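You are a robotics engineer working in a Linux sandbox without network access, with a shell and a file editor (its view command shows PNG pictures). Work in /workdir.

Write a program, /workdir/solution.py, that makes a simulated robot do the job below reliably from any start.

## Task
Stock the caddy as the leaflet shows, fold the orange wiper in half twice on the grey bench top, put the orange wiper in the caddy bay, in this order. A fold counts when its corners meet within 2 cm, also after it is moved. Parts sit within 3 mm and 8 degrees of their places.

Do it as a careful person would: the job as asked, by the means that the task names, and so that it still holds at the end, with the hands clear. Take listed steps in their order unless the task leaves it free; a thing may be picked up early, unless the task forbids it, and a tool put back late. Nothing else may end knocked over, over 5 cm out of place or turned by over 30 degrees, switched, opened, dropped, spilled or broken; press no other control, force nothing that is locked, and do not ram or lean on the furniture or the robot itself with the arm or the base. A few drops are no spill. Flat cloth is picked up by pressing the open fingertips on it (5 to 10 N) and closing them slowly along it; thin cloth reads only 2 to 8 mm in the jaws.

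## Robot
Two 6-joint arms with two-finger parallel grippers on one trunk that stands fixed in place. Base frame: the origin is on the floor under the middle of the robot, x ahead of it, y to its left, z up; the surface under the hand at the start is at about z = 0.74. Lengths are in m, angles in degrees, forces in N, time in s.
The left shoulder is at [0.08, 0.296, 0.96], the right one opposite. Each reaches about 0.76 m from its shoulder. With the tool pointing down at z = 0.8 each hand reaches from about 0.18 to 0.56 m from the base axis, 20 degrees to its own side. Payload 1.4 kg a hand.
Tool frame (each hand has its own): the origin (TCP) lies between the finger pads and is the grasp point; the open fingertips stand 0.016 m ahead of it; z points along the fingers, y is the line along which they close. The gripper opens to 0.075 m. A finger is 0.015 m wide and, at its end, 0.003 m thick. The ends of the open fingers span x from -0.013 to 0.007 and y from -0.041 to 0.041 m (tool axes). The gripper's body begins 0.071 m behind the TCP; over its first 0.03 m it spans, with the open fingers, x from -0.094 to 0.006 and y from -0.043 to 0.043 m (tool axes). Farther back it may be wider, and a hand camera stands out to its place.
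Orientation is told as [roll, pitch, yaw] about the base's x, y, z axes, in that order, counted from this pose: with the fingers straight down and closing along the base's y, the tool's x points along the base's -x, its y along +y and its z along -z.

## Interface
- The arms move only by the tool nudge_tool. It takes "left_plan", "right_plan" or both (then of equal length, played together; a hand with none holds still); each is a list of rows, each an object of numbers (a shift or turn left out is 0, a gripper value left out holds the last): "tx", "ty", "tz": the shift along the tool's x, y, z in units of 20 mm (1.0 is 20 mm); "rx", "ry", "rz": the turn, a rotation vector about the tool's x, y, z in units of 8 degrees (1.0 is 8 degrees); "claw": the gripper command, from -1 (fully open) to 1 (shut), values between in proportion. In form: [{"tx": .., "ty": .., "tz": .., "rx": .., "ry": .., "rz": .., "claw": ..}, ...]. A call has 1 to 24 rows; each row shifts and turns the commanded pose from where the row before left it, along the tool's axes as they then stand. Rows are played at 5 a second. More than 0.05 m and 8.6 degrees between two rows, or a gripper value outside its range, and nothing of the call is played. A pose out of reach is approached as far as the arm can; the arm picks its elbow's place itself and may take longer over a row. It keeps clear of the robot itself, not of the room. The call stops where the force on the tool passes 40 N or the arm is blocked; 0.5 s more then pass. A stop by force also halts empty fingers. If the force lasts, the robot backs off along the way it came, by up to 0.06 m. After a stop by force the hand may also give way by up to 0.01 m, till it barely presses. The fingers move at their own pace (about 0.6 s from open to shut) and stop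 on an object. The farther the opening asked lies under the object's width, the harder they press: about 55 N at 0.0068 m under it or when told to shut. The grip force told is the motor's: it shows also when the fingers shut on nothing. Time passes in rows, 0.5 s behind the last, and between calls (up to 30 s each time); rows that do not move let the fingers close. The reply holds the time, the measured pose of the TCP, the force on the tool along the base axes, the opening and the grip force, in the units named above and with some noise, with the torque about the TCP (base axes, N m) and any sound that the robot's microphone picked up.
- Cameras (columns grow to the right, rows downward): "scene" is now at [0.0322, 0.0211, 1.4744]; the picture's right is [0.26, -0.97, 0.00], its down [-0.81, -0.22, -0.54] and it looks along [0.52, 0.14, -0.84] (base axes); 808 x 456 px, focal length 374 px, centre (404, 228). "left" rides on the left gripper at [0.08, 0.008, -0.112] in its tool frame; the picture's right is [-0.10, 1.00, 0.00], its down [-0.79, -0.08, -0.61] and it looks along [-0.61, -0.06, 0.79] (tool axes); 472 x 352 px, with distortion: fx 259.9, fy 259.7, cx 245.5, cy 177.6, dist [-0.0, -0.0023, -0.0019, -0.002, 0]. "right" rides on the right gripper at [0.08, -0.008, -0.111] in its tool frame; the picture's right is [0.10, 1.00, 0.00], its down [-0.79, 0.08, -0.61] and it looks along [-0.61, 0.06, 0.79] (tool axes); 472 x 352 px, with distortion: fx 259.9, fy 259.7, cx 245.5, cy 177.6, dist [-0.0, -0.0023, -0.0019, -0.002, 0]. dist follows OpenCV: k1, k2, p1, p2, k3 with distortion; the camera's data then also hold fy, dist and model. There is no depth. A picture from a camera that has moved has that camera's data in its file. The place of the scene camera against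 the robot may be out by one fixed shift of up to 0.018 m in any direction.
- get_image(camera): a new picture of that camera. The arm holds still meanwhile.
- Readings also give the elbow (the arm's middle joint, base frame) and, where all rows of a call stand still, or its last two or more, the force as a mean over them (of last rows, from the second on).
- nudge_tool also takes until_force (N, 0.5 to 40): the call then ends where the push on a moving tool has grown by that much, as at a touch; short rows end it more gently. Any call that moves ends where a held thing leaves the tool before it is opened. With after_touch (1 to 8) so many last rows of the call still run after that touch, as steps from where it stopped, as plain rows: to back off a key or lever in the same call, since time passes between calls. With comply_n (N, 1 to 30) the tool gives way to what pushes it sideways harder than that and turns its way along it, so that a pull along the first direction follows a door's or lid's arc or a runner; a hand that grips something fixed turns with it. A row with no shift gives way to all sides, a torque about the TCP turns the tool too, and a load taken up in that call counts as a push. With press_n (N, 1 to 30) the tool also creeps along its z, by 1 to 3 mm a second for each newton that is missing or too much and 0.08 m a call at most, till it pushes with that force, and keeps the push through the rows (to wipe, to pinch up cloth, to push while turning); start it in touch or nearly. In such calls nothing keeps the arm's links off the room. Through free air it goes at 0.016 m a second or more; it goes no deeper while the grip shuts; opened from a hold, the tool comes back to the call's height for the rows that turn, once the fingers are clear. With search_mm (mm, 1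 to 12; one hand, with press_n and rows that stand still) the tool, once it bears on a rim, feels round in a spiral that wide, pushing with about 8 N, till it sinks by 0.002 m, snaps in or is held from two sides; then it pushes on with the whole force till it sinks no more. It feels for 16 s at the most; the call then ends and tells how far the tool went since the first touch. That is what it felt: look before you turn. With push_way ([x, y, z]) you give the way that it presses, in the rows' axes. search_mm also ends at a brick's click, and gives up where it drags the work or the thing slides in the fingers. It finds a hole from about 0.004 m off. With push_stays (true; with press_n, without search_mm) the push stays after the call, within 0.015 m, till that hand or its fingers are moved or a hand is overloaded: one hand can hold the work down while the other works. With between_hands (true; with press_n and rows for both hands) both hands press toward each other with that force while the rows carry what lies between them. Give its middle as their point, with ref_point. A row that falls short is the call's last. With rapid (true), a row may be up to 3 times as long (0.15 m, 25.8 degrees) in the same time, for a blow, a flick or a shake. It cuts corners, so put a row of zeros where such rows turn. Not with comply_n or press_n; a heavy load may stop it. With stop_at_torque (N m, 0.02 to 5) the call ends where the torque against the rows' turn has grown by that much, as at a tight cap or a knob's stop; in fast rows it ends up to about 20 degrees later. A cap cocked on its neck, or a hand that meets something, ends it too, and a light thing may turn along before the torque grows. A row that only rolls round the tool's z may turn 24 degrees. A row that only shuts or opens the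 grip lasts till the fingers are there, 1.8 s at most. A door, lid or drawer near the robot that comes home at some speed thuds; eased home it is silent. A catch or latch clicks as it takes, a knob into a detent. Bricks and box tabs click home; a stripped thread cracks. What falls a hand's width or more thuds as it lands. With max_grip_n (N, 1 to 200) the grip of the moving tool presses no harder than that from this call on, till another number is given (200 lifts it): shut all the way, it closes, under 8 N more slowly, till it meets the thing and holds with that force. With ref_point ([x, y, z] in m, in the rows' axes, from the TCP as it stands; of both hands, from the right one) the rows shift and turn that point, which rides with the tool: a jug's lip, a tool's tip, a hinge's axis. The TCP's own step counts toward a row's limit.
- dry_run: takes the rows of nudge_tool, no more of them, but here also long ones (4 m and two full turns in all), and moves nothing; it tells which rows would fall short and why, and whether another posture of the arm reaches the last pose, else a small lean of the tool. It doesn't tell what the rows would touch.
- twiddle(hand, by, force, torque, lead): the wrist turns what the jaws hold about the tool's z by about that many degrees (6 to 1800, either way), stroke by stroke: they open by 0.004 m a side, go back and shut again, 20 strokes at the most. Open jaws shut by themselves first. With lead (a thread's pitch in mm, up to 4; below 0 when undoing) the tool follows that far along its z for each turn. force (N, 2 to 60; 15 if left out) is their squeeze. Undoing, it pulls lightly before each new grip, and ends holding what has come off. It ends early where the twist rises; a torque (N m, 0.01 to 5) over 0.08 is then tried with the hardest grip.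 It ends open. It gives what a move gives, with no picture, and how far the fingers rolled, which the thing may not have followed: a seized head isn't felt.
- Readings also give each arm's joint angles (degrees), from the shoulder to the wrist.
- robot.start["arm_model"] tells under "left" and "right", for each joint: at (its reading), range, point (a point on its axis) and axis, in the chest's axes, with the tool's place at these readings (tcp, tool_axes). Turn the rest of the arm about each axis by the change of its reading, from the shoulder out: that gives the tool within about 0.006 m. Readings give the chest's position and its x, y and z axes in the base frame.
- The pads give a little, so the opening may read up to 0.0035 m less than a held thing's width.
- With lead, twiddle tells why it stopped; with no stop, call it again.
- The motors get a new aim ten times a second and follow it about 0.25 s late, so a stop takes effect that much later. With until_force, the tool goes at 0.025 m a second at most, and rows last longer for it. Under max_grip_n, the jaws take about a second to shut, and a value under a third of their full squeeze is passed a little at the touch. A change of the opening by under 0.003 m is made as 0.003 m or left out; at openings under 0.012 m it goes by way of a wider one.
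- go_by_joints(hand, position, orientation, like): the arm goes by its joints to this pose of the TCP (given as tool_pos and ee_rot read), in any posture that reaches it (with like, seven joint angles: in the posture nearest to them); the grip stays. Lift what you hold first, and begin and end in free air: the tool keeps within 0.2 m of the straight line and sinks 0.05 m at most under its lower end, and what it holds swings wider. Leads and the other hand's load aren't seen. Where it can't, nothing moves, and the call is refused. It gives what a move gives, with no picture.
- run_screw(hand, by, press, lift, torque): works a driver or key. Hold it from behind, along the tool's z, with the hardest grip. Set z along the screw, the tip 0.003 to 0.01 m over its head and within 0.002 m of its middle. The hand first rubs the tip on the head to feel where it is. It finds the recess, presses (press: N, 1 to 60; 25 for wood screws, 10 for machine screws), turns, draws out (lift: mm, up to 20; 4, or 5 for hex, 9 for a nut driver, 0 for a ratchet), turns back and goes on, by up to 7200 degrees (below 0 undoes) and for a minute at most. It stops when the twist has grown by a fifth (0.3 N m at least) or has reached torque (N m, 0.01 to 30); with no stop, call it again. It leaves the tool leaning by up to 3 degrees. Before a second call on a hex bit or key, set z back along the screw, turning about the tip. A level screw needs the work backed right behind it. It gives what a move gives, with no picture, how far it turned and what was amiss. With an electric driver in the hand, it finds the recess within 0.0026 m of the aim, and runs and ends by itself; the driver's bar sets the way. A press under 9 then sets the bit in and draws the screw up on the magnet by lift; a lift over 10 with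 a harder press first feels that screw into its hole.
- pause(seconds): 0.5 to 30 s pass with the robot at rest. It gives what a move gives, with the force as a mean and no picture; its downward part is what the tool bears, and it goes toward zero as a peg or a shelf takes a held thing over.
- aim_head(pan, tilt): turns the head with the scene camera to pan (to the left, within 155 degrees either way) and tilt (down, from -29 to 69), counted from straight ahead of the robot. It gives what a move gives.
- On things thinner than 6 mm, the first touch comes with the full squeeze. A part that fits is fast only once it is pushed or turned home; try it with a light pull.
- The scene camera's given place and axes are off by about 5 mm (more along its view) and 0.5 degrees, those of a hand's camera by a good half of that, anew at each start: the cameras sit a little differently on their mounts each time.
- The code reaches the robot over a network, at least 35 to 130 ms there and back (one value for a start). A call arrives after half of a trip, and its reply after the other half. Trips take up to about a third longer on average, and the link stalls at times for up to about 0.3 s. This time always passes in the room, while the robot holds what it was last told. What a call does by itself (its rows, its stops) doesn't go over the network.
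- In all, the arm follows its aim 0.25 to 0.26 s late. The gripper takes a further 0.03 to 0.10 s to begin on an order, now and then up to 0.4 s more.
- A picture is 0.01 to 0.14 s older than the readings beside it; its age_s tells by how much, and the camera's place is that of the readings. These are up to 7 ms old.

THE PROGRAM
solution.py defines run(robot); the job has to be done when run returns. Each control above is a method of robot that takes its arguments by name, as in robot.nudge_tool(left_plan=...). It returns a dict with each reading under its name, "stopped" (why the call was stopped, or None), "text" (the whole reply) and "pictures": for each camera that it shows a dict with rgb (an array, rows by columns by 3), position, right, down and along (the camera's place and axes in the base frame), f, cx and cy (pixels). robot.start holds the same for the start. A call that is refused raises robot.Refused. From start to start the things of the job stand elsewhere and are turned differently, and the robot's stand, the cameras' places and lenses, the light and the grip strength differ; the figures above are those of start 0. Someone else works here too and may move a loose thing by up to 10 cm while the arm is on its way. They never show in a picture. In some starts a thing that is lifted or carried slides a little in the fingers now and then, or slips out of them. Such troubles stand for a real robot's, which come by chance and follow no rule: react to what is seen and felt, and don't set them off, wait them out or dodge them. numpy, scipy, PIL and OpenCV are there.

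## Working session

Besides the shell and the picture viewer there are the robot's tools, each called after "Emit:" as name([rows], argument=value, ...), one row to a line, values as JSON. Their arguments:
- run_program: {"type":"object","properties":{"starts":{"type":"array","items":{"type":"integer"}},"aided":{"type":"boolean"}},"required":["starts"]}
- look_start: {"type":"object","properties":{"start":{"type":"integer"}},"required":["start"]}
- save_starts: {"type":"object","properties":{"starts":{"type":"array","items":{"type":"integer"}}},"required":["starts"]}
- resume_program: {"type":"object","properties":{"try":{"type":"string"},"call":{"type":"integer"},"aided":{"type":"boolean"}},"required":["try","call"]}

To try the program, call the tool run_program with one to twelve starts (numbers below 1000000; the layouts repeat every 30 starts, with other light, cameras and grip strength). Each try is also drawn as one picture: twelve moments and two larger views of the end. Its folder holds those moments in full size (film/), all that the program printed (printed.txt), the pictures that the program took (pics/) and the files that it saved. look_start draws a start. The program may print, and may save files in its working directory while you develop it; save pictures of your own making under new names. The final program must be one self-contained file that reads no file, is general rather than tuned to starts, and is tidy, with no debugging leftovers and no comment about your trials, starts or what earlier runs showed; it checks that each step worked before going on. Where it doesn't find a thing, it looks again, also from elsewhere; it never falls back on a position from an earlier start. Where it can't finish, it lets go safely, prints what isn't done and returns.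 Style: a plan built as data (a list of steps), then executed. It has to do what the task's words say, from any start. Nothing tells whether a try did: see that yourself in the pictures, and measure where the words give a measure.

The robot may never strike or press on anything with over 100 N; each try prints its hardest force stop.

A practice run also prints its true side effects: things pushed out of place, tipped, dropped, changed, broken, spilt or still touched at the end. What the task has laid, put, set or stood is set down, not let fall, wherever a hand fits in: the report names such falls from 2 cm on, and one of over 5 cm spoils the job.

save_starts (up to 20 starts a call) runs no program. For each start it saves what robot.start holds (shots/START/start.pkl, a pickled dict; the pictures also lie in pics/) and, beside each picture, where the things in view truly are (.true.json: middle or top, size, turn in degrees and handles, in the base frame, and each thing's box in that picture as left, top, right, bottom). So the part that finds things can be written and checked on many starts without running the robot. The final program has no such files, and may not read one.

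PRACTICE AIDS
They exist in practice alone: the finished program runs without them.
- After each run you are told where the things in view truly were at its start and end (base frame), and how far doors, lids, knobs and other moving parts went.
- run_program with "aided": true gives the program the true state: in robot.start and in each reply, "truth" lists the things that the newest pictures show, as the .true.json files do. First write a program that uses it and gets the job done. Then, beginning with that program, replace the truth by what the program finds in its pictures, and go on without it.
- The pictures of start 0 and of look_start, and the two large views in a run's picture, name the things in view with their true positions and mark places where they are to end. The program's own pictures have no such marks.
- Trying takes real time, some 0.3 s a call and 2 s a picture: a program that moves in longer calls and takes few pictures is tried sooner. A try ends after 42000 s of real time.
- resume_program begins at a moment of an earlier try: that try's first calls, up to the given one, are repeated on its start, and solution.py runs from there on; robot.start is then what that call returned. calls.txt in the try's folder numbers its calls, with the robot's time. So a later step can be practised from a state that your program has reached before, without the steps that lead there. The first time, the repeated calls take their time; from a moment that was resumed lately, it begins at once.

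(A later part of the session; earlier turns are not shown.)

View /workdir/view/v.png

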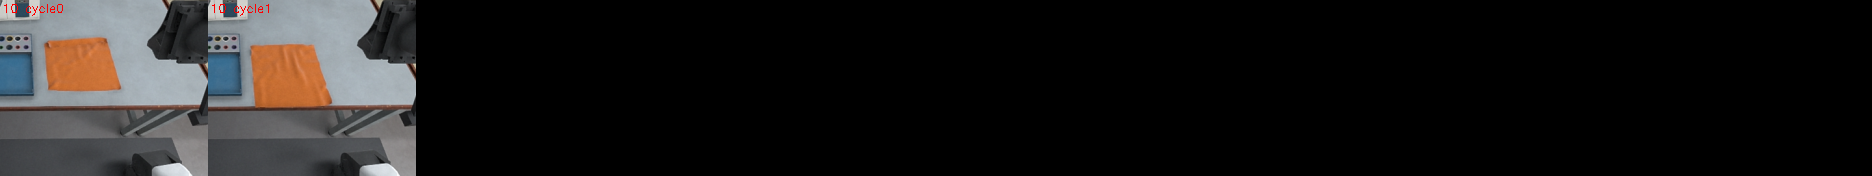

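```bash
cd /workdir/dev; wc -l src/*.py; cat src/64_spreading.py
```

```text
  107 src/00_head.py
  304 src/10_arm.py
  115 src/20_view.py
  131 src/25_things.py
  281 src/30_deck.py
  201 src/35_parts.py
  175 src/40_room.py
  137 src/60_wiper.py
  222 src/62_handling.py
  176 src/64_spreading.py
  180 src/66_folding.py
 2029 total
# ---------------------------------------------------------------- spreading the wiper out

SIDE_GAP = 0.04
TIP_DEPTH = 0.019
PLEATED_SPAN = 0.196
DIAGONAL = WIPER_SIDE * np.sqrt(2)


def working_corner(room):
    """Where the near left corner of the wiper is to lie: beside the caddy, in reach of both hands."""
    return np.array([max(room.front + 0.015, 0.275), min(room.caddy[1, 3] - CADDY_HALF[1] - SIDE_GAP, 0), WIPER_Z])


def pleats_near(room, outline, tip, hem=None):
    """For some directions, or along a hem, the pleat nearest to a tip that has both fingertips on the cloth."""
    places = Chart(tip - 0.1, tip + 0.1, 0.002).points(WIPER_Z).reshape(-1, 3)
    places[:, 0] = np.maximum(places[:, 0], room.front + 0.012)
    pinches, inward = [], outline.inward_at(tip)
    headings = inward + np.arange(-75, 90, 30) if hem is None else [heading_of(hem * (hem @ level(inward)))]
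    for way in level(np.array(headings)):
        draw = way * PLEAT_OPENING / 2
        inside = np.minimum(*(WIPER_CHART.read(outline.depth, places + side * draw) for side in (-1, 1)))
        costs = np.linalg.norm(places - tip, axis=1) + 5 * np.maximum(0.011 - inside, 0)
        pinches.append(Pinch(places[costs.argmin()], way, drift=draw, cost=costs.min() / 0.01))
    return pinches


def gathers_near(room, outline, tip):
    """For some directions the pinch that stands astride a tip and pushes its edges together."""
    offsets = outline.points[np.linalg.norm(outline.points - tip, axis=1) < 0.03] - tip
    pinches = []
    for turn, facing in product((0, -15, 15, -30, 30), (1, -1)):
        ahead, across = level(outline.inward_at(tip) + turn + np.array([0, 90]))
        depth = TIP_DEPTH - 0.004 * facing
        sides = offsets[offsets @ ahead < depth + 0.002] @ across
        place = at_height(tip + (depth - 0.008) * ahead + across * (sides.min() + sides.max()) / 2, BENCH_Z)
        pinches.append(Pinch(place, across, max(np.ptp(sides), 0.02) + 0.016, 0.008 * ahead, facing * ahead, (turn / 12) ** 2))
    return pinches


def take_tips(rig, room, outline, wanted, pinches_near):
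    """Pinch tips of the outline, each where a look from close by shows it."""
    idle = next((arm.balls for hand, arm in rig.arms.items() if hand not in wanted), None)
    pinches = {hand: pinches_near(room, outline, tip) for hand, tip in wanted.items()}
    holds = choose_holds(room, pinches, idle)
    hover_over(rig, room, holds, 0.06)
    for hand, tip in wanted.items():
        closer = Outline(rig.look(hand), holds[hand].pinch.place)
        near = np.linalg.norm(closer.points - tip, axis=1) < 0.035
        if not near.any():
            raise Trouble("the wiper is not where it was")
        nearest = np.flatnonzero(near)[(closer.points[near] @ level(outline.inward_at(tip))).argmin()]
        dbg('closer', hand, tip[:2], np.round(1e3 * (closer.points[nearest] - tip)[:2]), closer.sure[nearest])  #dbg
        if closer.sure[nearest] and pinches_near is gathers_near:
            pinches[hand] = gathers_near(room, closer, closer.points[nearest])
        elif closer.sure[nearest]:
            pinches[hand] = [pinch.moved(pose_of(closer.points[nearest] - tip)) for pinch in pinches[hand]]
        pinches[hand] = [replace(pinch, facing=level(holds[hand].heading)) for pinch in pinches[hand]
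                         if pinch.facing is None or pinch.facing @ level(holds[hand].heading) > 0]
    holds = choose_holds(room, pinches, idle)
    hover_over(rig, room, holds, 0.03)
    return close_on(rig, holds)


def take_one_ply(rig, room, hand, heading, choices):
    """Pinch the tip that points toward a heading; again and in other ways while that takes no ply or several."""
    for left, pinches_near in reversed(list(enumerate(reversed(choices)))):
        outline = Outline(rig.look("scene"))
        try:
            take_tips(rig, room, outline, {hand: outline.farthest(heading)}, pinches_near)
            if rig.arms[hand].opening < ONE_PLY or not left:
                return
        except Trouble:
            if not left:
                raise
        let_go(rig, room, [hand])


def draw_along(rig, room, ends, axes, way, length, drag=0.0):
    """Lift held cloth of a length until it hangs free, and draw it out along a way to just over end points."""
    stations = [(length + drag + 0.01, length + 0.03)] + [(1.08 * up - 0.016 + drag, up) for up in np.linspace(length - 0.01, 0.02, 6)]
    tracks = {hand: [end - back * way + up * UP for back, up in stations + [(0, 0.015)]] for hand, end in ends.items()}
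    carry_wiper(rig, room, {hand: track[0] for hand, track in tracks.items()}, axes)
    rig.look('scene'); W('hanging')  #dbg
    lead_wiper(rig, room, {hand: track[1:] for hand, track in tracks.items()}, axes)


def lay_out(rig, room, holds, way, length, drag):
    """Draw held cloth out along a way and set it down in these holds."""
    draw_along(rig, room, {hand: hold.pinch.at(0) for hand, hold in holds.items()},
               {hand: hold.axes for hand, hold in holds.items()}, way, length, drag)
    set_down(rig, holds)


def unfold(rig, room, heading):
    """Open the cloth corner by corner: what trails behind when it is drawn out is one of its own corners."""
    start, length = working_corner(room), DIAGONAL - TIP_DEPTH
    for count in range(5):
        take_one_ply(rig, room, "right", heading, (gathers_near, pleats_near, pleats_near))
        draw_along(rig, room, {"right": start + [0.12, -0.04 - length, 0]}, {"right": tool_axes(50, 10)}, level(-90), length)
        offsets = Outline(rig.look("scene")).points - tips(rig)["right"]
        trailing = offsets[np.linalg.norm(offsets, axis=1).argmax()]
        heading = heading_of(trailing)
        dbg('# drawn', np.linalg.norm(trailing)); W('drawn')  #dbg
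        if np.linalg.norm(trailing) > length - 0.05 - 0.01 * count:
            break
        let_go(rig, room)
    else:
        raise Trouble("the wiper does not fall open")
    take_one_ply(rig, room, "left", heading, (gathers_near, gathers_near, pleats_near))
    ends = {"left": start + [0.24, -0.02, 0], "right": start + [0.24, -0.015 - span_of(rig), 0]}
    draw_along(rig, room, ends, {"left": tool_axes(-50, 35), "right": tool_axes(50, 10)}, level(0), DIAGONAL / 2)
    let_go(rig, room, ["right"])
    rig.look('scene'); dbg('# triangle'); W('triangle')  #dbg
    take_one_ply(rig, room, "right", 180, (pleats_near,) * 3)
    ends = {"left": start + [0.29, -0.02, 0], "right": start + [0.29, -0.02 - min(span_of(rig) + 0.02, WIPER_SIDE - 0.04), 0]}
    draw_along(rig, room, ends, {"left": tool_axes(-20, 35), "right": tool_axes(10, 25)}, level(0), 0.27)
    let_go(rig, room)


def tip_cost(room, corner):
    """How little a tip of the outline promises to be one of the cloth's own corners."""
    return corner.blunt / 0.01 + abs(corner.angle - 90) / 20 + 0.03 / corner.lengths.min() + 5 * (corner.point[0] < room.front)


def hem_cost(room, outline, left, right):
    """How little two tips promise to be the ends of one hem that the hands can take."""
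    span = right.point - left.point
    count = (right.index - left.index) % len(outline.points)
    rims = np.split(np.roll(outline.points, -left.index, 0) - left.point, [count])
    bulges = [np.abs(np.cross(rim, unit(span))[:, 2]).max() for rim in rims]
    awkward = abs(wrapped(-90 - heading_of(span))) > 45 or bulges[0] > bulges[1]
    return (min(bulges) / 0.015 + abs(np.linalg.norm(span) - WIPER_SIDE) / 0.02
            + tip_cost(room, left) + tip_cost(room, right) + 100 * awkward)


def smooth(rig, room, outline, left, right):
    """Lift the cloth by the ends of a hem and lay it out flat with that hem nearest."""
    holds = take_tips(rig, room, outline, {"left": left, "right": right}, partial(pleats_near, hem=right - left))
    turn, start = wrapped(-90 - heading_of(right - left)), working_corner(room) - (WIPER_SIDE - PLEATED_SPAN) / 2 * level(90)
    ends = {"left": start, "right": start - PLEATED_SPAN * level(90)}
    pinches = {hand: [hold.pinch.moved(taking(hold.pinch.at(0), turn, ends[hand]))] for hand, hold in holds.items()}
    lay_out(rig, room, choose_holds(room, pinches), level(180), 0.28, min(0.655 - 0.29 - start[0], 0.07))
    park(rig, room)


def lies_flat(outline):
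    """Whether the outline is a square with four sharp corners and side edges of full length."""
    if outline.area < 0.88 * WIPER_SIDE**2:
        return False
    near, far = hem_toward(outline, 180), hem_toward(outline, 0)
    edges = [np.linalg.norm(near.corners[hand] - far.corners[other(hand)]) for hand in SIDE]
    blunt = cdist(outline.frame, outline.points).min(1)
    dbg('misfit edges', np.round(edges, 3), 'blunt', np.round(blunt, 3))  #dbg
    return outline.misfit(WIPER_SIDE, WIPER_SIDE) < 0.025 and min(edges) > WIPER_SIDE - 0.008 and blunt.max() < 0.009


def hem_to_smooth(room, outline):
    """The ends of the most promising hem that the hands can take, or None."""
    hems = [(hem_cost(room, outline, *pair), *(corner.point for corner in pair)) for pair in permutations(outline.corners, 2)]
    for cost, left, right in sorted(hems, key=lambda hem: hem[0]):
        dbg('hem cost', round(cost, 1), left, right)  #dbg
        if cost > 7 or outline.area < 0.05:
            return None
        if best_holds(room, {hand: pleats_near(room, outline, tip, right - left) for hand, tip in zip(SIDE, (left, right))})[0]:
            return left, right


def spread_wiper(rig, room, outline, attempt):
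    """One go at getting the cloth flat, by the means that its outline and the goes so far suggest."""
    hem = hem_to_smooth(room, outline)
    if hem and attempt % 6 < 5:
        smooth(rig, room, outline, *hem)
    else:
        best = min(outline.corners, key=lambda corner: tip_cost(room, corner), default=None)
        unfold(rig, room, heading_of(best.point - outline.middle) if attempt and best else -125)
```

```bash
cd /workdir/dev; cat src/60_wiper.py; cat c36.py; cat dbg.py
```

```text
# ---------------------------------------------------------------- seeing the wiper

WIPER_SIDE = 0.292
WIPER_Z = BENCH_Z + 0.002
WIPER_CHART = Chart((0.10, -0.85), (0.90, 0.40), 0.001)


def wiper_cover(view):
    """For each pixel the share that the wiper takes up."""
    red, green, blue = np.moveaxis(view.smooth + 5, -1, 0)
    orange = (red > 2.0 * blue) & (red > 1.45 * green) & (green > 1.15 * blue)
    core = ndimage.binary_opening(orange, np.ones((4, 4)))
    if core.sum() < 250:
        raise Trouble("the wiper is not seen")
    warm = view.rgb[..., 0] - view.rgb[..., 2]
    usual = blurred(warm * core, 4) / np.maximum(blurred(core, 4), 1e-6)
    usual = np.where(ndimage.binary_dilation(core, iterations=12), usual, np.inf)
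    return np.where(core, 1, np.clip(warm / np.maximum(usual, 0.5 * np.median(warm[core])), 0, 1)).astype(np.float32)


@dataclass
class Corner:
    """Where two straight stretches of an outline meet: their directions from there, their lengths."""

    point: np.ndarray
    ways: np.ndarray
    lengths: np.ndarray
    blunt: float
    index: int

    @property
    def angle(self):
        return np.degrees(np.arccos(self.ways[0] @ self.ways[1]))


def line_through(points):
    """The middle and direction of the line that fits points, and their greatest distance from it."""
    offsets = points - points.mean(0)
    way = np.linalg.svd(offsets, full_matrices=False)[2][0]
    return points.mean(0), way * np.sign(way @ offsets[-1]), np.abs(np.cross(offsets, way)[:, 2]).max()


def crossing(a, a_way, b, b_way):
    return a + a_way * np.cross(b - a, b_way)[2] / np.cross(a_way, b_way)[2]


class Outline:
    """The wiper's outline as if it all lay at one height, counter-clockwise from above.

    With near, it is the outline of the piece that shows most around that point.
    """

    def __init__(self, view, near=None, z=WIPER_Z):
        pixels = view.project(WIPER_CHART.points(z))
        self.seen = view.inside(pixels, 0)
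        if view.tool is not None:
            self.seen &= ~cover(view, view.pose, (view.tool, view.opening), grow=3)(pixels)
        mask = (view.sample(pixels, blurred(wiper_cover(view), 0.5)) > 0.5) & self.seen
        around = True if near is None else np.linalg.norm(WIPER_CHART.points(near[2]) - near, axis=-1) < 0.07
        self.mask = ndimage.binary_fill_holes(largest_patch(mask, around))
        if self.mask.sum() < 1000:
            raise Trouble("the wiper is not on the bench")
        border = cv2.findContours(self.mask.astype(np.uint8), cv2.RETR_EXTERNAL, cv2.CHAIN_APPROX_NONE)[0][0]
        places = ndimage.gaussian_filter1d(WIPER_CHART.place(border[:, 0, ::-1]), 1.5, axis=0, mode="wrap")
        run = np.cumsum(np.linalg.norm(places - np.roll(places, 1, 0), axis=1))
        even = np.arange(0, run[-1], 0.001)
        self.points = np.c_[np.stack([np.interp(even, run, each) for each in places.T], 1), np.full(len(even), z)]
        self.sure = WIPER_CHART.read(ndimage.minimum_filter(self.seen, 7), self.points) > 0.5
        self.sure &= ~view.hidden(self.points)
        self.area = self.mask.sum() * WIPER_CHART.cell**2
        self.middle = at_height(WIPER_CHART.place(np.argwhere(self.mask).mean(0)), z)

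    def farthest(self, heading):
        return self.points[(self.points @ level(heading)).argmax()]

    def inward_at(self, tip):
        """The heading from a tip of the outline into the cloth."""
        return heading_of(self.points[np.linalg.norm(self.points - tip, axis=1) < 0.03].mean(0) - tip)

    @cached_property
    def depth(self):
        return ndimage.distance_transform_edt(self.mask) * WIPER_CHART.cell

    @cached_property
    def corners(self):
        before, after = (unit(np.roll(self.points, shift, 0) - self.points) for shift in (20, -20))
        bend = np.degrees(np.arctan2(np.cross(-before, after)[:, 2], -(before * after).sum(1)))
        corners = []
        for index in np.flatnonzero((bend == ndimage.maximum_filter1d(bend, 41, mode="wrap")) & (bend > 45)):
            sides = [(index + way * np.arange(8, 320)) % len(bend) for way in (1, -1)]
            if not all(self.sure[side[5:22]].all() for side in sides):
                continue
            lengths = [max(n for n in range(20, 313, 4) if n == 20 or line_through(self.points[side[:n]])[2] < 0.004)
                       for side in sides]
            (a, a_way, _), (b, b_way, _) = (line_through(self.points[side[:min(n, 50)]]) for side, n in zip(sides, lengths))
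            point = crossing(a, a_way, b, b_way)
            corners.append(Corner(point, np.array([a_way, b_way]), (np.array(lengths) + 8) / 1000,
                                  np.linalg.norm(self.points - point, axis=1).min(), index))
        return corners

    @cached_property
    def frame(self):
        """The corners of the four straight lines that fit best, counter-clockwise."""
        corners = np.c_[cv2.boxPoints(cv2.minAreaRect(self.points[:, :2].astype(np.float32))), [self.middle[2]] * 4]
        corners = corners[np.argsort(heading_of(corners - self.middle))]
        for reach in (0.04, 0.015, 0.008):
            lines = []
            for start, side in zip(corners, np.roll(corners, -1, 0) - corners):
                share = (self.points - start) @ side / (side @ side)
                near = (np.abs(share - 0.5) < 0.42) & (np.abs(np.cross(self.points - start, unit(side))[:, 2]) < reach)
                lines.append(line_through(self.points[near])[:2] if near.sum() > 20 else (start, unit(side)))
            corners = np.array([crossing(*lines[k - 1], *lines[k]) for k in range(4)])
        return corners

    def misfit(self, length, width):
        """By how much the outline departs from a rectangle of this size."""
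        sides = np.roll(self.frame, -1, 0) - self.frame
        lengths = np.linalg.norm(sides, axis=1)
        outside = np.cross(self.points[:, None] - self.frame, unit(sides))[..., 2].max(1)
        skew = abs(unit(sides[0] - sides[2]) @ (sides[1] - sides[3])) / 2
        dbg('misfit', lengths, round(outside.max(), 4), round(outside.min(), 4), round(skew, 4))  #dbg
        return max(min(np.abs(lengths - np.roll([length, width] * 2, k)).max() for k in (0, 1)),
                   outside.max(), -outside.min() / 2, skew / 2)


def corners_seen(views, near, inward, within):
    """The square corners that pictures show near a point, with the cloth on their inward side."""
    corners = []
    for view in views:
        with suppress(Trouble):
            found = [corner for corner in Outline(view, near).corners if np.linalg.norm(corner.point - near) < within
                     and abs(corner.angle - 90) < 30 and unit(corner.ways.sum(0)) @ unit(inward) > 0.8]
            dbg('seen', view.n, [(c.point[:2], round(c.angle), c.lengths, round(c.blunt, 3)) for c in found])  #dbg
            corners += found
    return corners


def run(robot):
    rig,caddy=dev_setup(robot); room=dev_room(caddy)
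    for n in range(6):
        o=survey(rig,f'cycle{n}')
        if lies_flat(o): break
        try: spread_wiper(rig,room,o,n)
        except Trouble as e: dbg('TROUBLE',e); let_go(rig,room)
    else: return survey(rig,'end')
    fold_first(rig,room,o); park(rig,room); o=survey(rig,'strip'); o.misfit(WIPER_SIDE,HALF_SIDE)
    fold_second(rig,room,o); park(rig,room); o=survey(rig,'square'); o.misfit(HALF_SIDE,HALF_SIDE)
    stow(rig,room,o); park(rig,room); survey(rig,'stowed')
# ---- dev only
import pickle as _pk, time as _time, os as _os
np.set_printoptions(precision=4, suppress=True, linewidth=200)
class _D: n=0; t0=_time.time(); truth={}; calls=0; time=0; on=True; last=None; tag=''
def dbg(*a):
    if _D.on: print(f'[{_time.time()-_D.t0:.0f}s c{_D.calls} t{_D.time}]',*a,file=open('log.txt','a'))
    else: print(*a)
def dbg_move(rig,hand,reply,options):
    arm=rig.arms[hand]
    print(f'c{_D.calls} t{reply["time"]}',hand,'at',arm.point,'off',np.round((arm.read[:3,3]-pose_at(hand,arm.aim)[:3,3])*1e3,1),np.round(arm.angles-arm.aim,2),'F',arm.force,'open',arm.opening,options,reply['stopped'],
          [l for l in reply['text'].split('\n') if not l.startswith(('left_','right_','time:','chest','head pan')) and 'joints allow' not in l],file=open('moves.txt','a'))
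def dbg_view(rig,camera,view):
    d=dict(vars(view)); d['rgb']=np.clip(np.round(view.rgb),0,255).astype(np.uint8)
    view.n=_D.n
    _pk.dump(dict(view=d,cam=camera,truth=_D.truth,calls=_D.calls),open(f'v{_D.n:03d}_{camera}.pkl','wb')); _D.n+=1
def dbg_save(name,**k):
    if _D.on: _pk.dump(k,open(f's{_D.n:03d}_{name}.pkl','wb'))
def dbg_img(name,im):
    if _D.on: cv2.imwrite(f'i{_D.n:03d}_{name}.png',np.clip(im,0,255).astype(np.uint8)[...,::-1])
class Rec:
    def __init__(s,r):
        s._r=r; s.start=r.start; s.Refused=r.Refused; s._t(r.start)
    def _t(s,rep):
        _D.last=rep; _D.time=rep.get('time',_D.time)
        _D.truth={**_D.truth,**{t['name']:t for t in rep.get('truth') or []}}
    def __getattr__(s,n):
        def f(**k):
            rep=getattr(s._r,n)(**k); _D.calls+=1; s._t(rep); return rep
        return f
def load_view(f):
    d=_pk.load(open(f,'rb')); v=View.__new__(View); vars(v).update(d['view']); v.rgb=v.rgb.astype(np.float32); v.truth=d['truth']; v.cam=d['cam']; v.calls=d['calls']; return v
def start_sig(robot):
    p=robot.start['pictures']; return tuple(np.round(np.r_[p['scene']['position'],robot.start['head pan, tilt']],3).tolist())
def dev_setup(robot,park=True):
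    rig=Rig(robot); sig=start_sig(robot) if 'left' in robot.start.get('pictures',{}) else None
    if park:
        rig.swing({h:park_pose(h) for h in SIDE}); rig.take(robot.aim_head(pan=0,tilt=57))
    if sig in _CAL or (sig is None and _USE):
        c=_CAL[sig or _USE]
        for h,a in rig.arms.items(): a.errors,a.camera_error=map(np.array,c['arms'][h])
        rig.scene_error=np.array(c['scene']); caddy=np.array(c['caddy'])
    else:
        view=rig.look('scene'); seen=find_caddy(view)
        caddy=calibrate(rig,dev_room(seen))
        rig.scene_error=fit_scene_camera(view,caddy,seen)
    dbg_save('cal',sig=sig,caddy=caddy,arms={h:(a.errors,a.camera_error) for h,a in rig.arms.items()},scene=rig.scene_error)
    _D.caddy=caddy
    return rig,caddy
def mine(points): return np.array(points)
def W(tag=''):
    if 'orange wiper' not in _D.truth: return
    w=_D.truth['orange wiper']; c=mine(w['own_corners']); dbg('wiper',tag,np.round(c,3).tolist(),w['lies_open'],w['top_z'],'sides',np.round(np.linalg.norm(c-np.roll(c,1,0),axis=1),3)); return c
def dev_room(caddy):
    cx,cy=caddy[:2,3]
    lx,ly=_D.truth['leaflet']['centre'][:2] if 'leaflet' in _D.truth else (cx+0.35,cy-0.08)
    return Room(caddy,cx-0.19,cy+0.385,pose_of([lx,ly,BENCH_Z])@turn_about_z(_D.truth['leaflet']['yaw']+90 if 'leaflet' in _D.truth else 0)@small_motion([-0.097,0,0,0,np.radians(LEAFLET_LEAN),0]),{**{k:Part(k,at_height(carry(caddy,k.socket),BAY_Z)) for k in KINDS},**{k.name:Part(k,at_height(_D.truth[k.name]['centre'],BENCH_Z)) for k in KINDS if k.name in _D.truth}})
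def FE(tag):
    c=W(tag)
    if c is None: return
    d=lambda i,j:np.linalg.norm(c[i]-c[j]); dbg(tag,'fold1 err',np.round(min([d(0,1),d(2,3)],[d(0,3),d(1,2)],key=max),4),'all',round(max(d(i,j) for i in range(4) for j in range(i)),4))
def survey(rig,tag):
    o=Outline(rig.look('scene')); dbg('#',tag,round(o.area,4)); dbg('tips',[(np.round(c.point[:2],3).tolist(),round(c.angle),c.lengths.tolist(),round(float(c.blunt),3)) for c in o.corners]); FE('# '+tag); return o
```

```bash
cd /workdir/dev; cat src/62_handling.py src/66_folding.py
```

```text
# ---------------------------------------------------------------- handling the wiper

PLEAT_OPENING = 0.040
PLY = 0.002
# Openings of the jaws: with nothing in them, with a good hold on cloth at the least, with one ply at the most.
EMPTY, THINNEST, ONE_PLY = 0.0002, 0.0008, 0.0031


@dataclass
class Pinch:
    """A grip on flat cloth: the place between the open fingertips and the way from the first to the second.

    Fingertips that stand on the cloth draw its top ply into a pleat; on the bench astride a corner they
    gather all plies. The hand moves by drift while its fingers close. facing, if given,
    tells which way round the hand has to stand.
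    """

    place: np.ndarray
    way: np.ndarray
    opening: float = PLEAT_OPENING
    drift: np.ndarray = field(default_factory=lambda: np.zeros(3))
    facing: np.ndarray = None
    cost: float = 0.0

    def at(self, opening):
        return self.place + self.drift * max(1 - opening / self.opening, 0)

    def moved(self, motion):
        turn = motion[:3, :3]
        return replace(self, place=carry(motion, self.place), way=turn @ self.way, drift=turn @ self.drift,
                       facing=None if self.facing is None else turn @ self.facing)


@dataclass
class Hold:
    """A pinch and the hand's heading and lean for it."""

    pinch: Pinch
    heading: float
    lean: float
    cost: float = 0.0

    @property
    def axes(self):
        return tool_axes(self.heading, self.lean)

    def pose(self, opening=FULL_OPENING):
        return at_tip(self.pinch.at(opening), self.axes)

    def moved(self, motion):
        return replace(self, pinch=self.pinch.moved(motion), heading=self.heading + heading_of(motion[:3, 0]))


def taking(start, turn, end):
    """The level motion that takes one point to another and turns about it."""
    return pose_of(end) @ turn_about_z(turn) @ pose_of(-start)


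def tips(rig, hands=SIDE):
    return {hand: tip_of(rig.arms[hand].pose) for hand in hands}


def holds_for(room, hand, pinch):
    """The ways in which a hand can take a pinch, each with the arm's balls before and after closing."""
    radial = heading_of(pinch.place - arm_root(hand))
    holds = [Hold(replace(pinch, facing=level(heading)), heading, lean,
                  pinch.cost + (lean / 25) ** 2 + (wrapped(heading - radial) / 70) ** 4)
             for heading in wrapped(heading_of(pinch.way) + np.array([-90, 90])) for lean in range(-20, 56, 5)
             if pinch.facing is None or pinch.facing @ level(heading) > -1e-6]
    poses = np.array([[hold.pose(), hold.pose(0), shifted(hold.pose(), 0.04 * UP)] for hold in holds])
    points, axes = poses[..., :3, 3], poses[..., :3, :3]
    fits = in_reach(hand, points, axes, spare=0.015, room=7).all(1)
    balls = [arm_balls(hand, points[:, k], axes[:, k], opening) for k, opening in enumerate((pinch.opening, 0, pinch.opening))]
    crowded = crowding(np.min([room.clearance(each) for each in balls], 0), 0.015)
    return [(replace(holds[k], cost=holds[k].cost + crowded[k]), [(middles[k], radii) for middles, radii in balls[:2]])
            for k in np.flatnonzero(fits & (crowded < 100))]


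def best_holds(room, pinches, idle=None):
    """The cheapest holds, out of several pinches for each hand, that keep the arms apart; and their cost.

    idle holds the balls of an arm that stays where it is.
    """
    options = [[option for pinch in some for option in holds_for(room, hand, pinch)] for hand, some in pinches.items()]
    choices = [(sum(hold.cost for hold, _ in each), *zip(*each)) for each in product(*options)]
    best, least = None, 200
    for cost, holds, balls in sorted(choices, key=lambda choice: choice[0]):
        if cost < least:
            cost += crowding(min(map(balls_apart, balls[0], [idle] * 2 if idle else balls[1])) - 0.012, 0.025)
        if cost < least:
            best, least = dict(zip(pinches, holds)), cost
    return best, least


def choose_holds(room, pinches, idle=None):
    holds, cost = best_holds(room, pinches, idle)
    if holds is None:
        raise Trouble("the hands cannot take the wiper where it lies")
    dbg('chosen', round(cost, 1), [(round(h.heading), h.lean, h.pinch.place[:2]) for h in holds.values()])  #dbg
    return holds


def holds_for_move(room, pinches, motions):
    """Holds for a pinch in each hand, standing so that the hands can also undo them after their motions."""
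    ways_round = [{hand: replace(pinch, facing=sign * np.cross(pinch.way, UP)) for (hand, pinch), sign in zip(pinches.items(), signs)}
                  for signs in product((1, -1), repeat=2)]
    costs = [(best_holds(room, {hand: [pinch] for hand, pinch in faced.items()})[1],
              best_holds(room, {hand: [pinch.moved(motions[hand])] for hand, pinch in faced.items()})[1]) for faced in ways_round]
    dbg('ways round', [[round(heading_of(p.facing)) for p in f.values()] for f in ways_round], np.round(costs, 1).tolist())  #dbg
    faced = ways_round[np.argmin(np.sum(costs, 1))]
    choose_holds(room, {hand: [pinch.moved(motions[hand])] for hand, pinch in faced.items()})
    return choose_holds(room, {hand: [pinch] for hand, pinch in faced.items()})


def hover_over(rig, room, holds, height):
    travel(rig, room, {hand: shifted(hold.pose(), height * UP) for hand, hold in holds.items()},
           jaws={hand: hold.pinch.opening for hand, hold in holds.items()})


def touch_down(rig, poses, weights):
    """Bring fingertips straight down until they press with their weights; returns how far off they are."""
    rig.settle({hand: shifted(pose, 0.009 * UP) for hand, pose in poses.items()}, within=0.002, step=0.02)
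    rig.press({hand: [shifted(pose, z * UP) for z in (0.006, 0.003, 0.001, 0, 0)] for hand, pose in poses.items()},
              {hand: [-share * weights[hand] * UP for share in (0, 0, 0, 0.5, 1)] for hand in poses})
    misses = {hand: tips(rig)[hand] - tip_of(pose) for hand, pose in poses.items()}
    dbg('touch', {hand: (np.round(1e3 * misses[hand], 1), rig.arms[hand].force) for hand in poses})  #dbg
    return {hand: np.clip(miss, (-0.01, -0.01, -0.004), (0.01, 0.01, 0.03)) for hand, miss in misses.items()}


def lift_off(rig, weights, height=0.025):
    """Take the weights off the fingertips before they rise, so that they do not skid."""
    rises = (0, 0, 0, 0.002, 0.005, 0.01, height)
    rig.press({hand: [shifted(rig.arms[hand].pose, rise * UP) for rise in rises] for hand in weights},
              {hand: [-share * weight * UP for share in (0.6, 0.3, 0, 0, 0, 0, 0)] for hand, weight in weights.items()})


def close_on(rig, holds, lift=0.025):
    """Press the fingertips on the cloth and close them along it; returns the holds as they came about."""
    weights = {hand: 7.0 if hold.pinch.place[2] > BENCH_Z + PLY / 2 else 4.5 for hand, hold in holds.items()}
    misses = touch_down(rig, {hand: hold.pose() for hand, hold in holds.items()}, weights)
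    [rig.look(hand) for hand in holds]  #dbg
    for _ in range(3):
        count = int(max(rig.arms[hand].opening for hand in holds) / 0.0035) + 1
        openings = {hand: line(rig.arms[hand].opening, 0, count) for hand in holds}
        ways = {hand: [shifted(hold.pose(each), misses[hand]) for each in openings[hand]]
                for hand, hold in holds.items()}
        forces = {hand: [weights[hand] * (min(0.55, 30 * each) * unit(hold.pinch.drift) - UP)
                         for each in openings[hand]] for hand, hold in holds.items()}
        if not rig.press(ways, forces, openings, rest=2):
            break
    [rig.look(hand) for hand in holds]; dbg('closed', [rig.arms[hand].opening for hand in holds]); W('closed')  #dbg
    rig.shift(dict.fromkeys(holds, lift * UP), step=lift / 1.9)
    if not all(THINNEST <= rig.arms[hand].opening < 0.012 for hand in holds):
        raise Trouble("the fingers did not catch the wiper")
    return {hand: hold.moved(pose_of(at_height(misses[hand], 0))) for hand, hold in holds.items()}


def set_down(rig, holds, weight=1.0):
    """Set held cloth down and open the fingers the way that they closed, so that it springs flat."""
    weights = dict.fromkeys(holds, weight)
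    touch_down(rig, {hand: hold.pose(0) for hand, hold in holds.items()}, weights)
    [rig.look(hand) for hand in holds]; FE('placed')  #dbg
    openings = dict.fromkeys(holds, line(0.003, PLEAT_OPENING, 9))
    ways = {hand: [shifted(rig.arms[hand].pose, hold.pinch.at(each) - hold.pinch.at(0)) for each in openings[hand]]
            for hand, hold in holds.items()}
    rig.press(ways, {hand: [-weight * UP] * 9 for hand in holds}, openings, rest=2)
    [rig.look(hand) for hand in holds]; FE('opened')  #dbg
    lift_off(rig, weights, 0.04)


def lead_wiper(rig, room, tracks, ends, shares=None, step=0.025, **options):
    """Lead fingertips along equally long lists of points while the hands turn toward end axes."""
    wishes = {}
    for hand, track in tracks.items():
        start = rig.arms[hand].pose
        end = at_tip(track[-1], ends[hand])
        shares = line(0, 1, len(track)) if shares is None else shares
        wishes[hand] = [at_tip(point, turning(hand, start, end, share)) for point, share in zip(track, shares)]
    follow(rig, room, wishes, step=step, **options)
    if any(rig.arms[hand].opening < EMPTY for hand in tracks):
        raise Trouble("the wiper slipped out of the fingers")


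def line(start, end, count):
    return np.linspace(start, end, count + 1)[1:]


def carry_wiper(rig, room, tops, axes):
    """Lift the held cloth and bring the fingertips to their tops, turning it on the way."""
    starts = tips(rig, tops)
    first, last = (np.mean(list(each.values()), 0) for each in (starts, tops))
    shares = line(0, 1, 10)
    late, early = np.clip(1.6 * shares - 0.6, 0, 1), np.minimum(2 * shares, 1)
    across, up = (late, early) if last[2] > first[2] + 0.05 else (shares, shares**3)
    middles = first + (last - first) * np.c_[across, across, up]
    tracks = {}
    for hand in tops:
        out, goal = starts[hand] - first, tops[hand] - last
        turns = heading_of(out) + wrapped(heading_of(goal) - heading_of(out)) * across
        spans = line(np.linalg.norm(out[:2]), np.linalg.norm(goal[:2]), len(shares))
        tracks[hand] = middles + level(turns) * spans[:, None] + shares[:, None] * goal[2] * UP
    lead_wiper(rig, room, tracks, axes, across, step=0.03, rest=3)


def span_of(rig):
    return np.linalg.norm(np.subtract(*tips(rig).values()))


def park(rig, room, hands=SIDE):
    travel(rig, room, {hand: park_pose(hand) for hand in hands})


def let_go(rig, room, hands=SIDE):
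    """Bring held cloth down well within the bench's edge, open the hands and take them out of the way."""
    holding = {hand: tip for hand, tip in tips(rig, hands).items() if rig.arms[hand].opening < 0.012 and tip[2] > WIPER_Z + 0.035}
    with suppress(Trouble):
        if holding:
            inward = max(room.front + 0.15 - min(tip[0] for tip in holding.values()), 0) * level(0)
            tracks = {hand: [tip + inward / 2, *line(tip + inward, at_height(tip + inward, WIPER_Z + 0.02), 4)] for hand, tip in holding.items()}
            lead_wiper(rig, room, tracks, {hand: rig.arms[hand].pose[:3, :3] for hand in holding})
    rig.shift(dict.fromkeys(hands, 0.003 * UP), jaws=dict.fromkeys(hands, PLEAT_OPENING), rest=2)
    park(rig, room, hands)
# ---------------------------------------------------------------- folding the wiper

HALF_SIDE = WIPER_SIDE / 2
FOLDED_WIDTH = 0.139
PLEAT_INSET = 0.028
# Gathering a corner: where the fingertips meet, along the hem and into the cloth, and how far outside it they begin.
GATHER, OUTSIDE = {"left": np.array([0.012, 0.032]), "right": np.array([0.019, 0.032])}, 0.009
# Where a gathered corner passes while folding: how far ahead of the corner to fold onto, and how high.
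DRAWING = (0.11, 0.285), (0.07, 0.26), (0.03, 0.238), (-0.01, 0.215), (-0.05, 0.19), (-0.085, 0.17), (-0.12, 0.14), (-0.15, 0.115), (-0.175, 0.085)
TURNING = (-0.155, 0.108), (-0.13, 0.118), (-0.105, 0.105), (-0.075, 0.08), (-0.045, 0.05)
LANDING = (-0.02, 0.032), (0, 0.018)
STOWING = (-0.115, 0.175), (-0.12, 0.135), (-0.10, 0.11), (-0.07, 0.085), (-0.04, 0.055), (-0.015, 0.035), (0, 0.022)


@dataclass
class Hem:
    """An edge of the wiper: for each hand a corner, and there the ways along the edge and into the cloth."""

    corners: dict
    ways: dict

    @classmethod
    def straight(cls, corners, inward):
        along = unit(at_height(corners["right"] - corners["left"], 0))
        inward = unit(inward - along * (inward @ along))
        return cls(corners, {hand: np.array([along * side, inward]) for hand, side in SIDE.items()})

    @property
    def middle(self):
        return np.mean(list(self.corners.values()), 0)

    @property
    def width(self):
        return np.linalg.norm(np.subtract(*self.corners.values()))

    @property
    def inward(self):
        return unit(sum(ways[1] for ways in self.ways.values()))

    def astride(self, hand, up=0.0):
        """The pinch that gathers all plies of a corner: each finger pushes one edge squarely in and pulls on neither."""
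        meeting = at_height(self.corners[hand], BENCH_Z + up) + GATHER[hand] @ self.ways[hand]
        first, second = (GATHER[hand] + OUTSIDE)[:, None] * self.ways[hand]
        drift = (first + second) / 2
        return Pinch(meeting - drift, unit(first - second), np.linalg.norm(first - second), drift, drift)

    def pinches(self, up=0.0, turns=(0,)):
        """For each hand its pinch, turned toward the other hand by each of some angles."""
        pinches = {hand: self.astride(hand, up) for hand in SIDE}
        return {hand: [replace(pinch.moved(taking(pinch.at(0), -SIDE[hand] * turn, pinch.at(0))), cost=(turn / 15) ** 2)
                       for turn in turns] for hand, pinch in pinches.items()}

    def track(self, stations):
        return {hand: [self.astride(hand, up).at(0) - ahead * self.inward for ahead, up in stations] for hand in SIDE}

    def seen_in(self, views, within, hands=SIDE):
        """The hem with those corners that pictures show, and the hands whose corners these are."""
        corners, ways, shown = dict(self.corners), dict(self.ways), []
        for hand, expected in ((hand, self.ways[hand]) for hand in hands):
            seen = corners_seen(views, corners[hand], expected.sum(0), within)
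            if seen:
                turn = heading_of(sum(unit(corner.ways.sum(0)) for corner in seen)) - heading_of(expected.sum(0))
                corners[hand] = np.median([corner.point for corner in seen], 0)
                ways[hand] = carry(turn_about_z(turn), expected)
                shown.append(hand)
        dbg('hem', corners, shown)  #dbg
        return Hem(corners, ways), shown

    def matched_to(self, seen, shown):
        """The hem, straight and of the same width, moved onto the corners shown."""
        if not shown:
            raise Trouble("the corners to fold onto are not seen")
        along = unit(seen.corners["right"] - seen.corners["left"]) if shown[1:] else seen.ways[shown[0]][0] * SIDE[shown[0]]
        half = along * self.width / 2
        middle = np.mean([seen.corners[hand] + SIDE[hand] * half for hand in shown], 0)
        return Hem.straight({hand: middle - side * half for hand, side in SIDE.items()}, self.inward)


def take_hem(rig, room, hem, thickness):
    """Gather both corners of a hem; the right one has to read at least this thick."""
    hover_over(rig, room, choose_holds(room, hem.pinches()), 0.04)
    seen, shown = hem.seen_in([rig.look(hand) for hand in SIDE], 0.018)
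    if not shown:
        raise Trouble("the wiper is not where it was")
    holds = close_on(rig, choose_holds(room, Hem.straight(seen.corners, hem.inward).pinches()))
    if rig.arms["right"].opening < thickness:
        set_down(rig, holds)
        raise Trouble("the fingers did not catch all plies")
    return holds


def lay_lower_half(rig, room, goal, axes):
    """Draw the hanging cloth's free end onto the bench, and again while its plies land apart."""
    tracks = goal.track(DRAWING)
    for _ in range(4):
        carry_wiper(rig, room, {hand: track[0] for hand, track in tracks.items()}, axes)
        rig.take(rig.robot.pause(seconds=2))
        rig.look('scene'); W('hanging')  #dbg
        lead_wiper(rig, room, {hand: track[1:] for hand, track in tracks.items()}, axes)
        seen, shown = goal.seen_in(rig.look_round(), 0.08)
        FE('top'); dbg('width', seen.width)  #dbg
        if len(shown) == 2 and abs(seen.width - FOLDED_WIDTH) < 0.009:
            break
    return goal.matched_to(seen, shown)


def fold_second(rig, room, outline):
    """Lift the doubled cloth by its near end, draw its lower half onto the bench and lay the held end on the free one."""
    goal = folding_end(room, False)
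    axes = {hand: hold.axes for hand, hold in choose_holds(room, goal.pinches(0.006)).items()}
    take_hem(rig, room, hem_toward(outline, 165), 0.0028)
    goal = lay_lower_half(rig, room, goal, axes)
    lead_wiper(rig, room, goal.track(TURNING), axes)
    goal = goal.matched_to(*goal.seen_in(rig.look_round(), 0.04))
    holds = choose_holds(room, goal.pinches(3 * PLY, turns=(0, 15, 30)))
    lead_wiper(rig, room, goal.track(LANDING), {hand: hold.axes for hand, hold in holds.items()}, step=0.015)
    set_down(rig, holds)


def stow(rig, room, outline):
    """Lift the folded cloth by its open end and lay it in the bay, crease first."""
    ahead, across = room.caddy[:3, :2].T
    end = at_height(carry(room.caddy, BAY_MIDDLE), BAY_Z) - HALF_SIDE / 2 * ahead
    goal = Hem.straight({hand: end + side * FOLDED_WIDTH / 2 * across for hand, side in SIDE.items()}, ahead)
    holds = choose_holds(room, goal.pinches(BAY_Z - BENCH_Z + PLY, turns=(0, 15, 30)))
    axes = {hand: hold.axes for hand, hold in holds.items()}
    take_hem(rig, room, hem_toward(outline, 165), 0.004)
    tracks = goal.track(STOWING)
    rig.shift(dict.fromkeys(SIDE, 0.04 * UP), step=0.02)
    carry_wiper(rig, room, {hand: at_height(tip, tracks[hand][0][2]) + 0.05 * ahead for hand, tip in tips(rig).items()},
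                {hand: arm.pose[:3, :3] for hand, arm in rig.arms.items()})
    carry_wiper(rig, room, {hand: track[0] for hand, track in tracks.items()}, axes)
    rig.take(rig.robot.pause(seconds=2))
    rig.look_round(); FE('hanging')  #dbg
    lead_wiper(rig, room, {hand: track[1:] for hand, track in tracks.items()}, axes, step=0.015)
    set_down(rig, holds)


def folding_end(room, with_crease):
    """Where the near end of the folded wiper leaves the hands most room, also along its long crease if asked."""
    ends, costs = [], []
    for heading, back, aside in product((-10, -20, -30), (0, 0.02, 0.04), (0.02, 0.05, 0.085, 0.12)):
        across = HALF_SIDE * level(heading - 90)
        corner = np.array([max(room.front + 0.03, 0.315) + back - across[0], working_corner(room)[1] - aside, WIPER_Z])
        ends.append(Hem.straight({"left": corner, "right": corner + across}, level(heading)))
        costs.append(best_holds(room, ends[-1].pinches())[1] + 50 * (back + aside))
        if with_crease:
            places = {hand: corner + (HALF_SIDE - side * (HALF_SIDE - PLEAT_INSET)) * level(heading) for hand, side in SIDE.items()}
            costs[-1] += best_holds(room, {hand: [Pinch(place, unit(across))] for hand, place in places.items()})[1]
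    dbg('end', np.round(costs), ends[np.argmin(costs)].corners)  #dbg
    return ends[np.argmin(costs)]


def fold_first(rig, room, outline):
    """Lift the flat cloth by the middles of its side edges and lay it out doubled, its crease toward the caddy."""
    near, far = hem_toward(outline, 180), hem_toward(outline, 0)
    edges = {hand: np.array([near.corners[hand], far.corners[other(hand)]]) for hand in SIDE}
    crease = Hem.straight({hand: edge.mean(0) for hand, edge in edges.items()}, -near.inward)
    end = folding_end(room, True)
    across, ahead = end.ways["left"]
    motion = taking(crease.middle, heading_of(across) - heading_of(crease.inward), end.corners["left"] + HALF_SIDE * ahead + PLY * UP)
    holds = holds_for_move(room, {hand: Pinch(crease.corners[hand] + PLEAT_INSET * along, inward)
                                  for hand, (along, inward) in crease.ways.items()}, dict.fromkeys(SIDE, motion))
    hover_over(rig, room, holds, 0.08)
    for hand, edge in edges.items():
        view = rig.look(hand)
        seen = [corners_seen([view], end, outline.middle - end, 0.02) for end in edge]
        if all(seen):
            off = (seen[0][0].point + seen[1][0].point) / 2 - edge.mean(0)
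            dbg('off', hand, off)  #dbg
            holds[hand] = holds[hand].moved(pose_of(off))
    holds = close_on(rig, holds)
    pinches = {hand: hold.pinch.moved(pose_of(-across * PLEAT_OPENING / 2) @ motion) for hand, hold in holds.items()}
    lay_out(rig, room, choose_holds(room, {hand: [replace(pinch, drift=pinch.way * PLEAT_OPENING / 2)] for hand, pinch in pinches.items()}), -across, 0.135, 0.015)


def hem_toward(outline, heading):
    """The side of a four-cornered outline that faces a heading, for hands that come from there."""
    return Hem.straight({hand: outline.frame[(outline.frame @ level(heading - 45 * side)).argmax()] for hand, side in SIDE.items()},
                        -level(heading))
```

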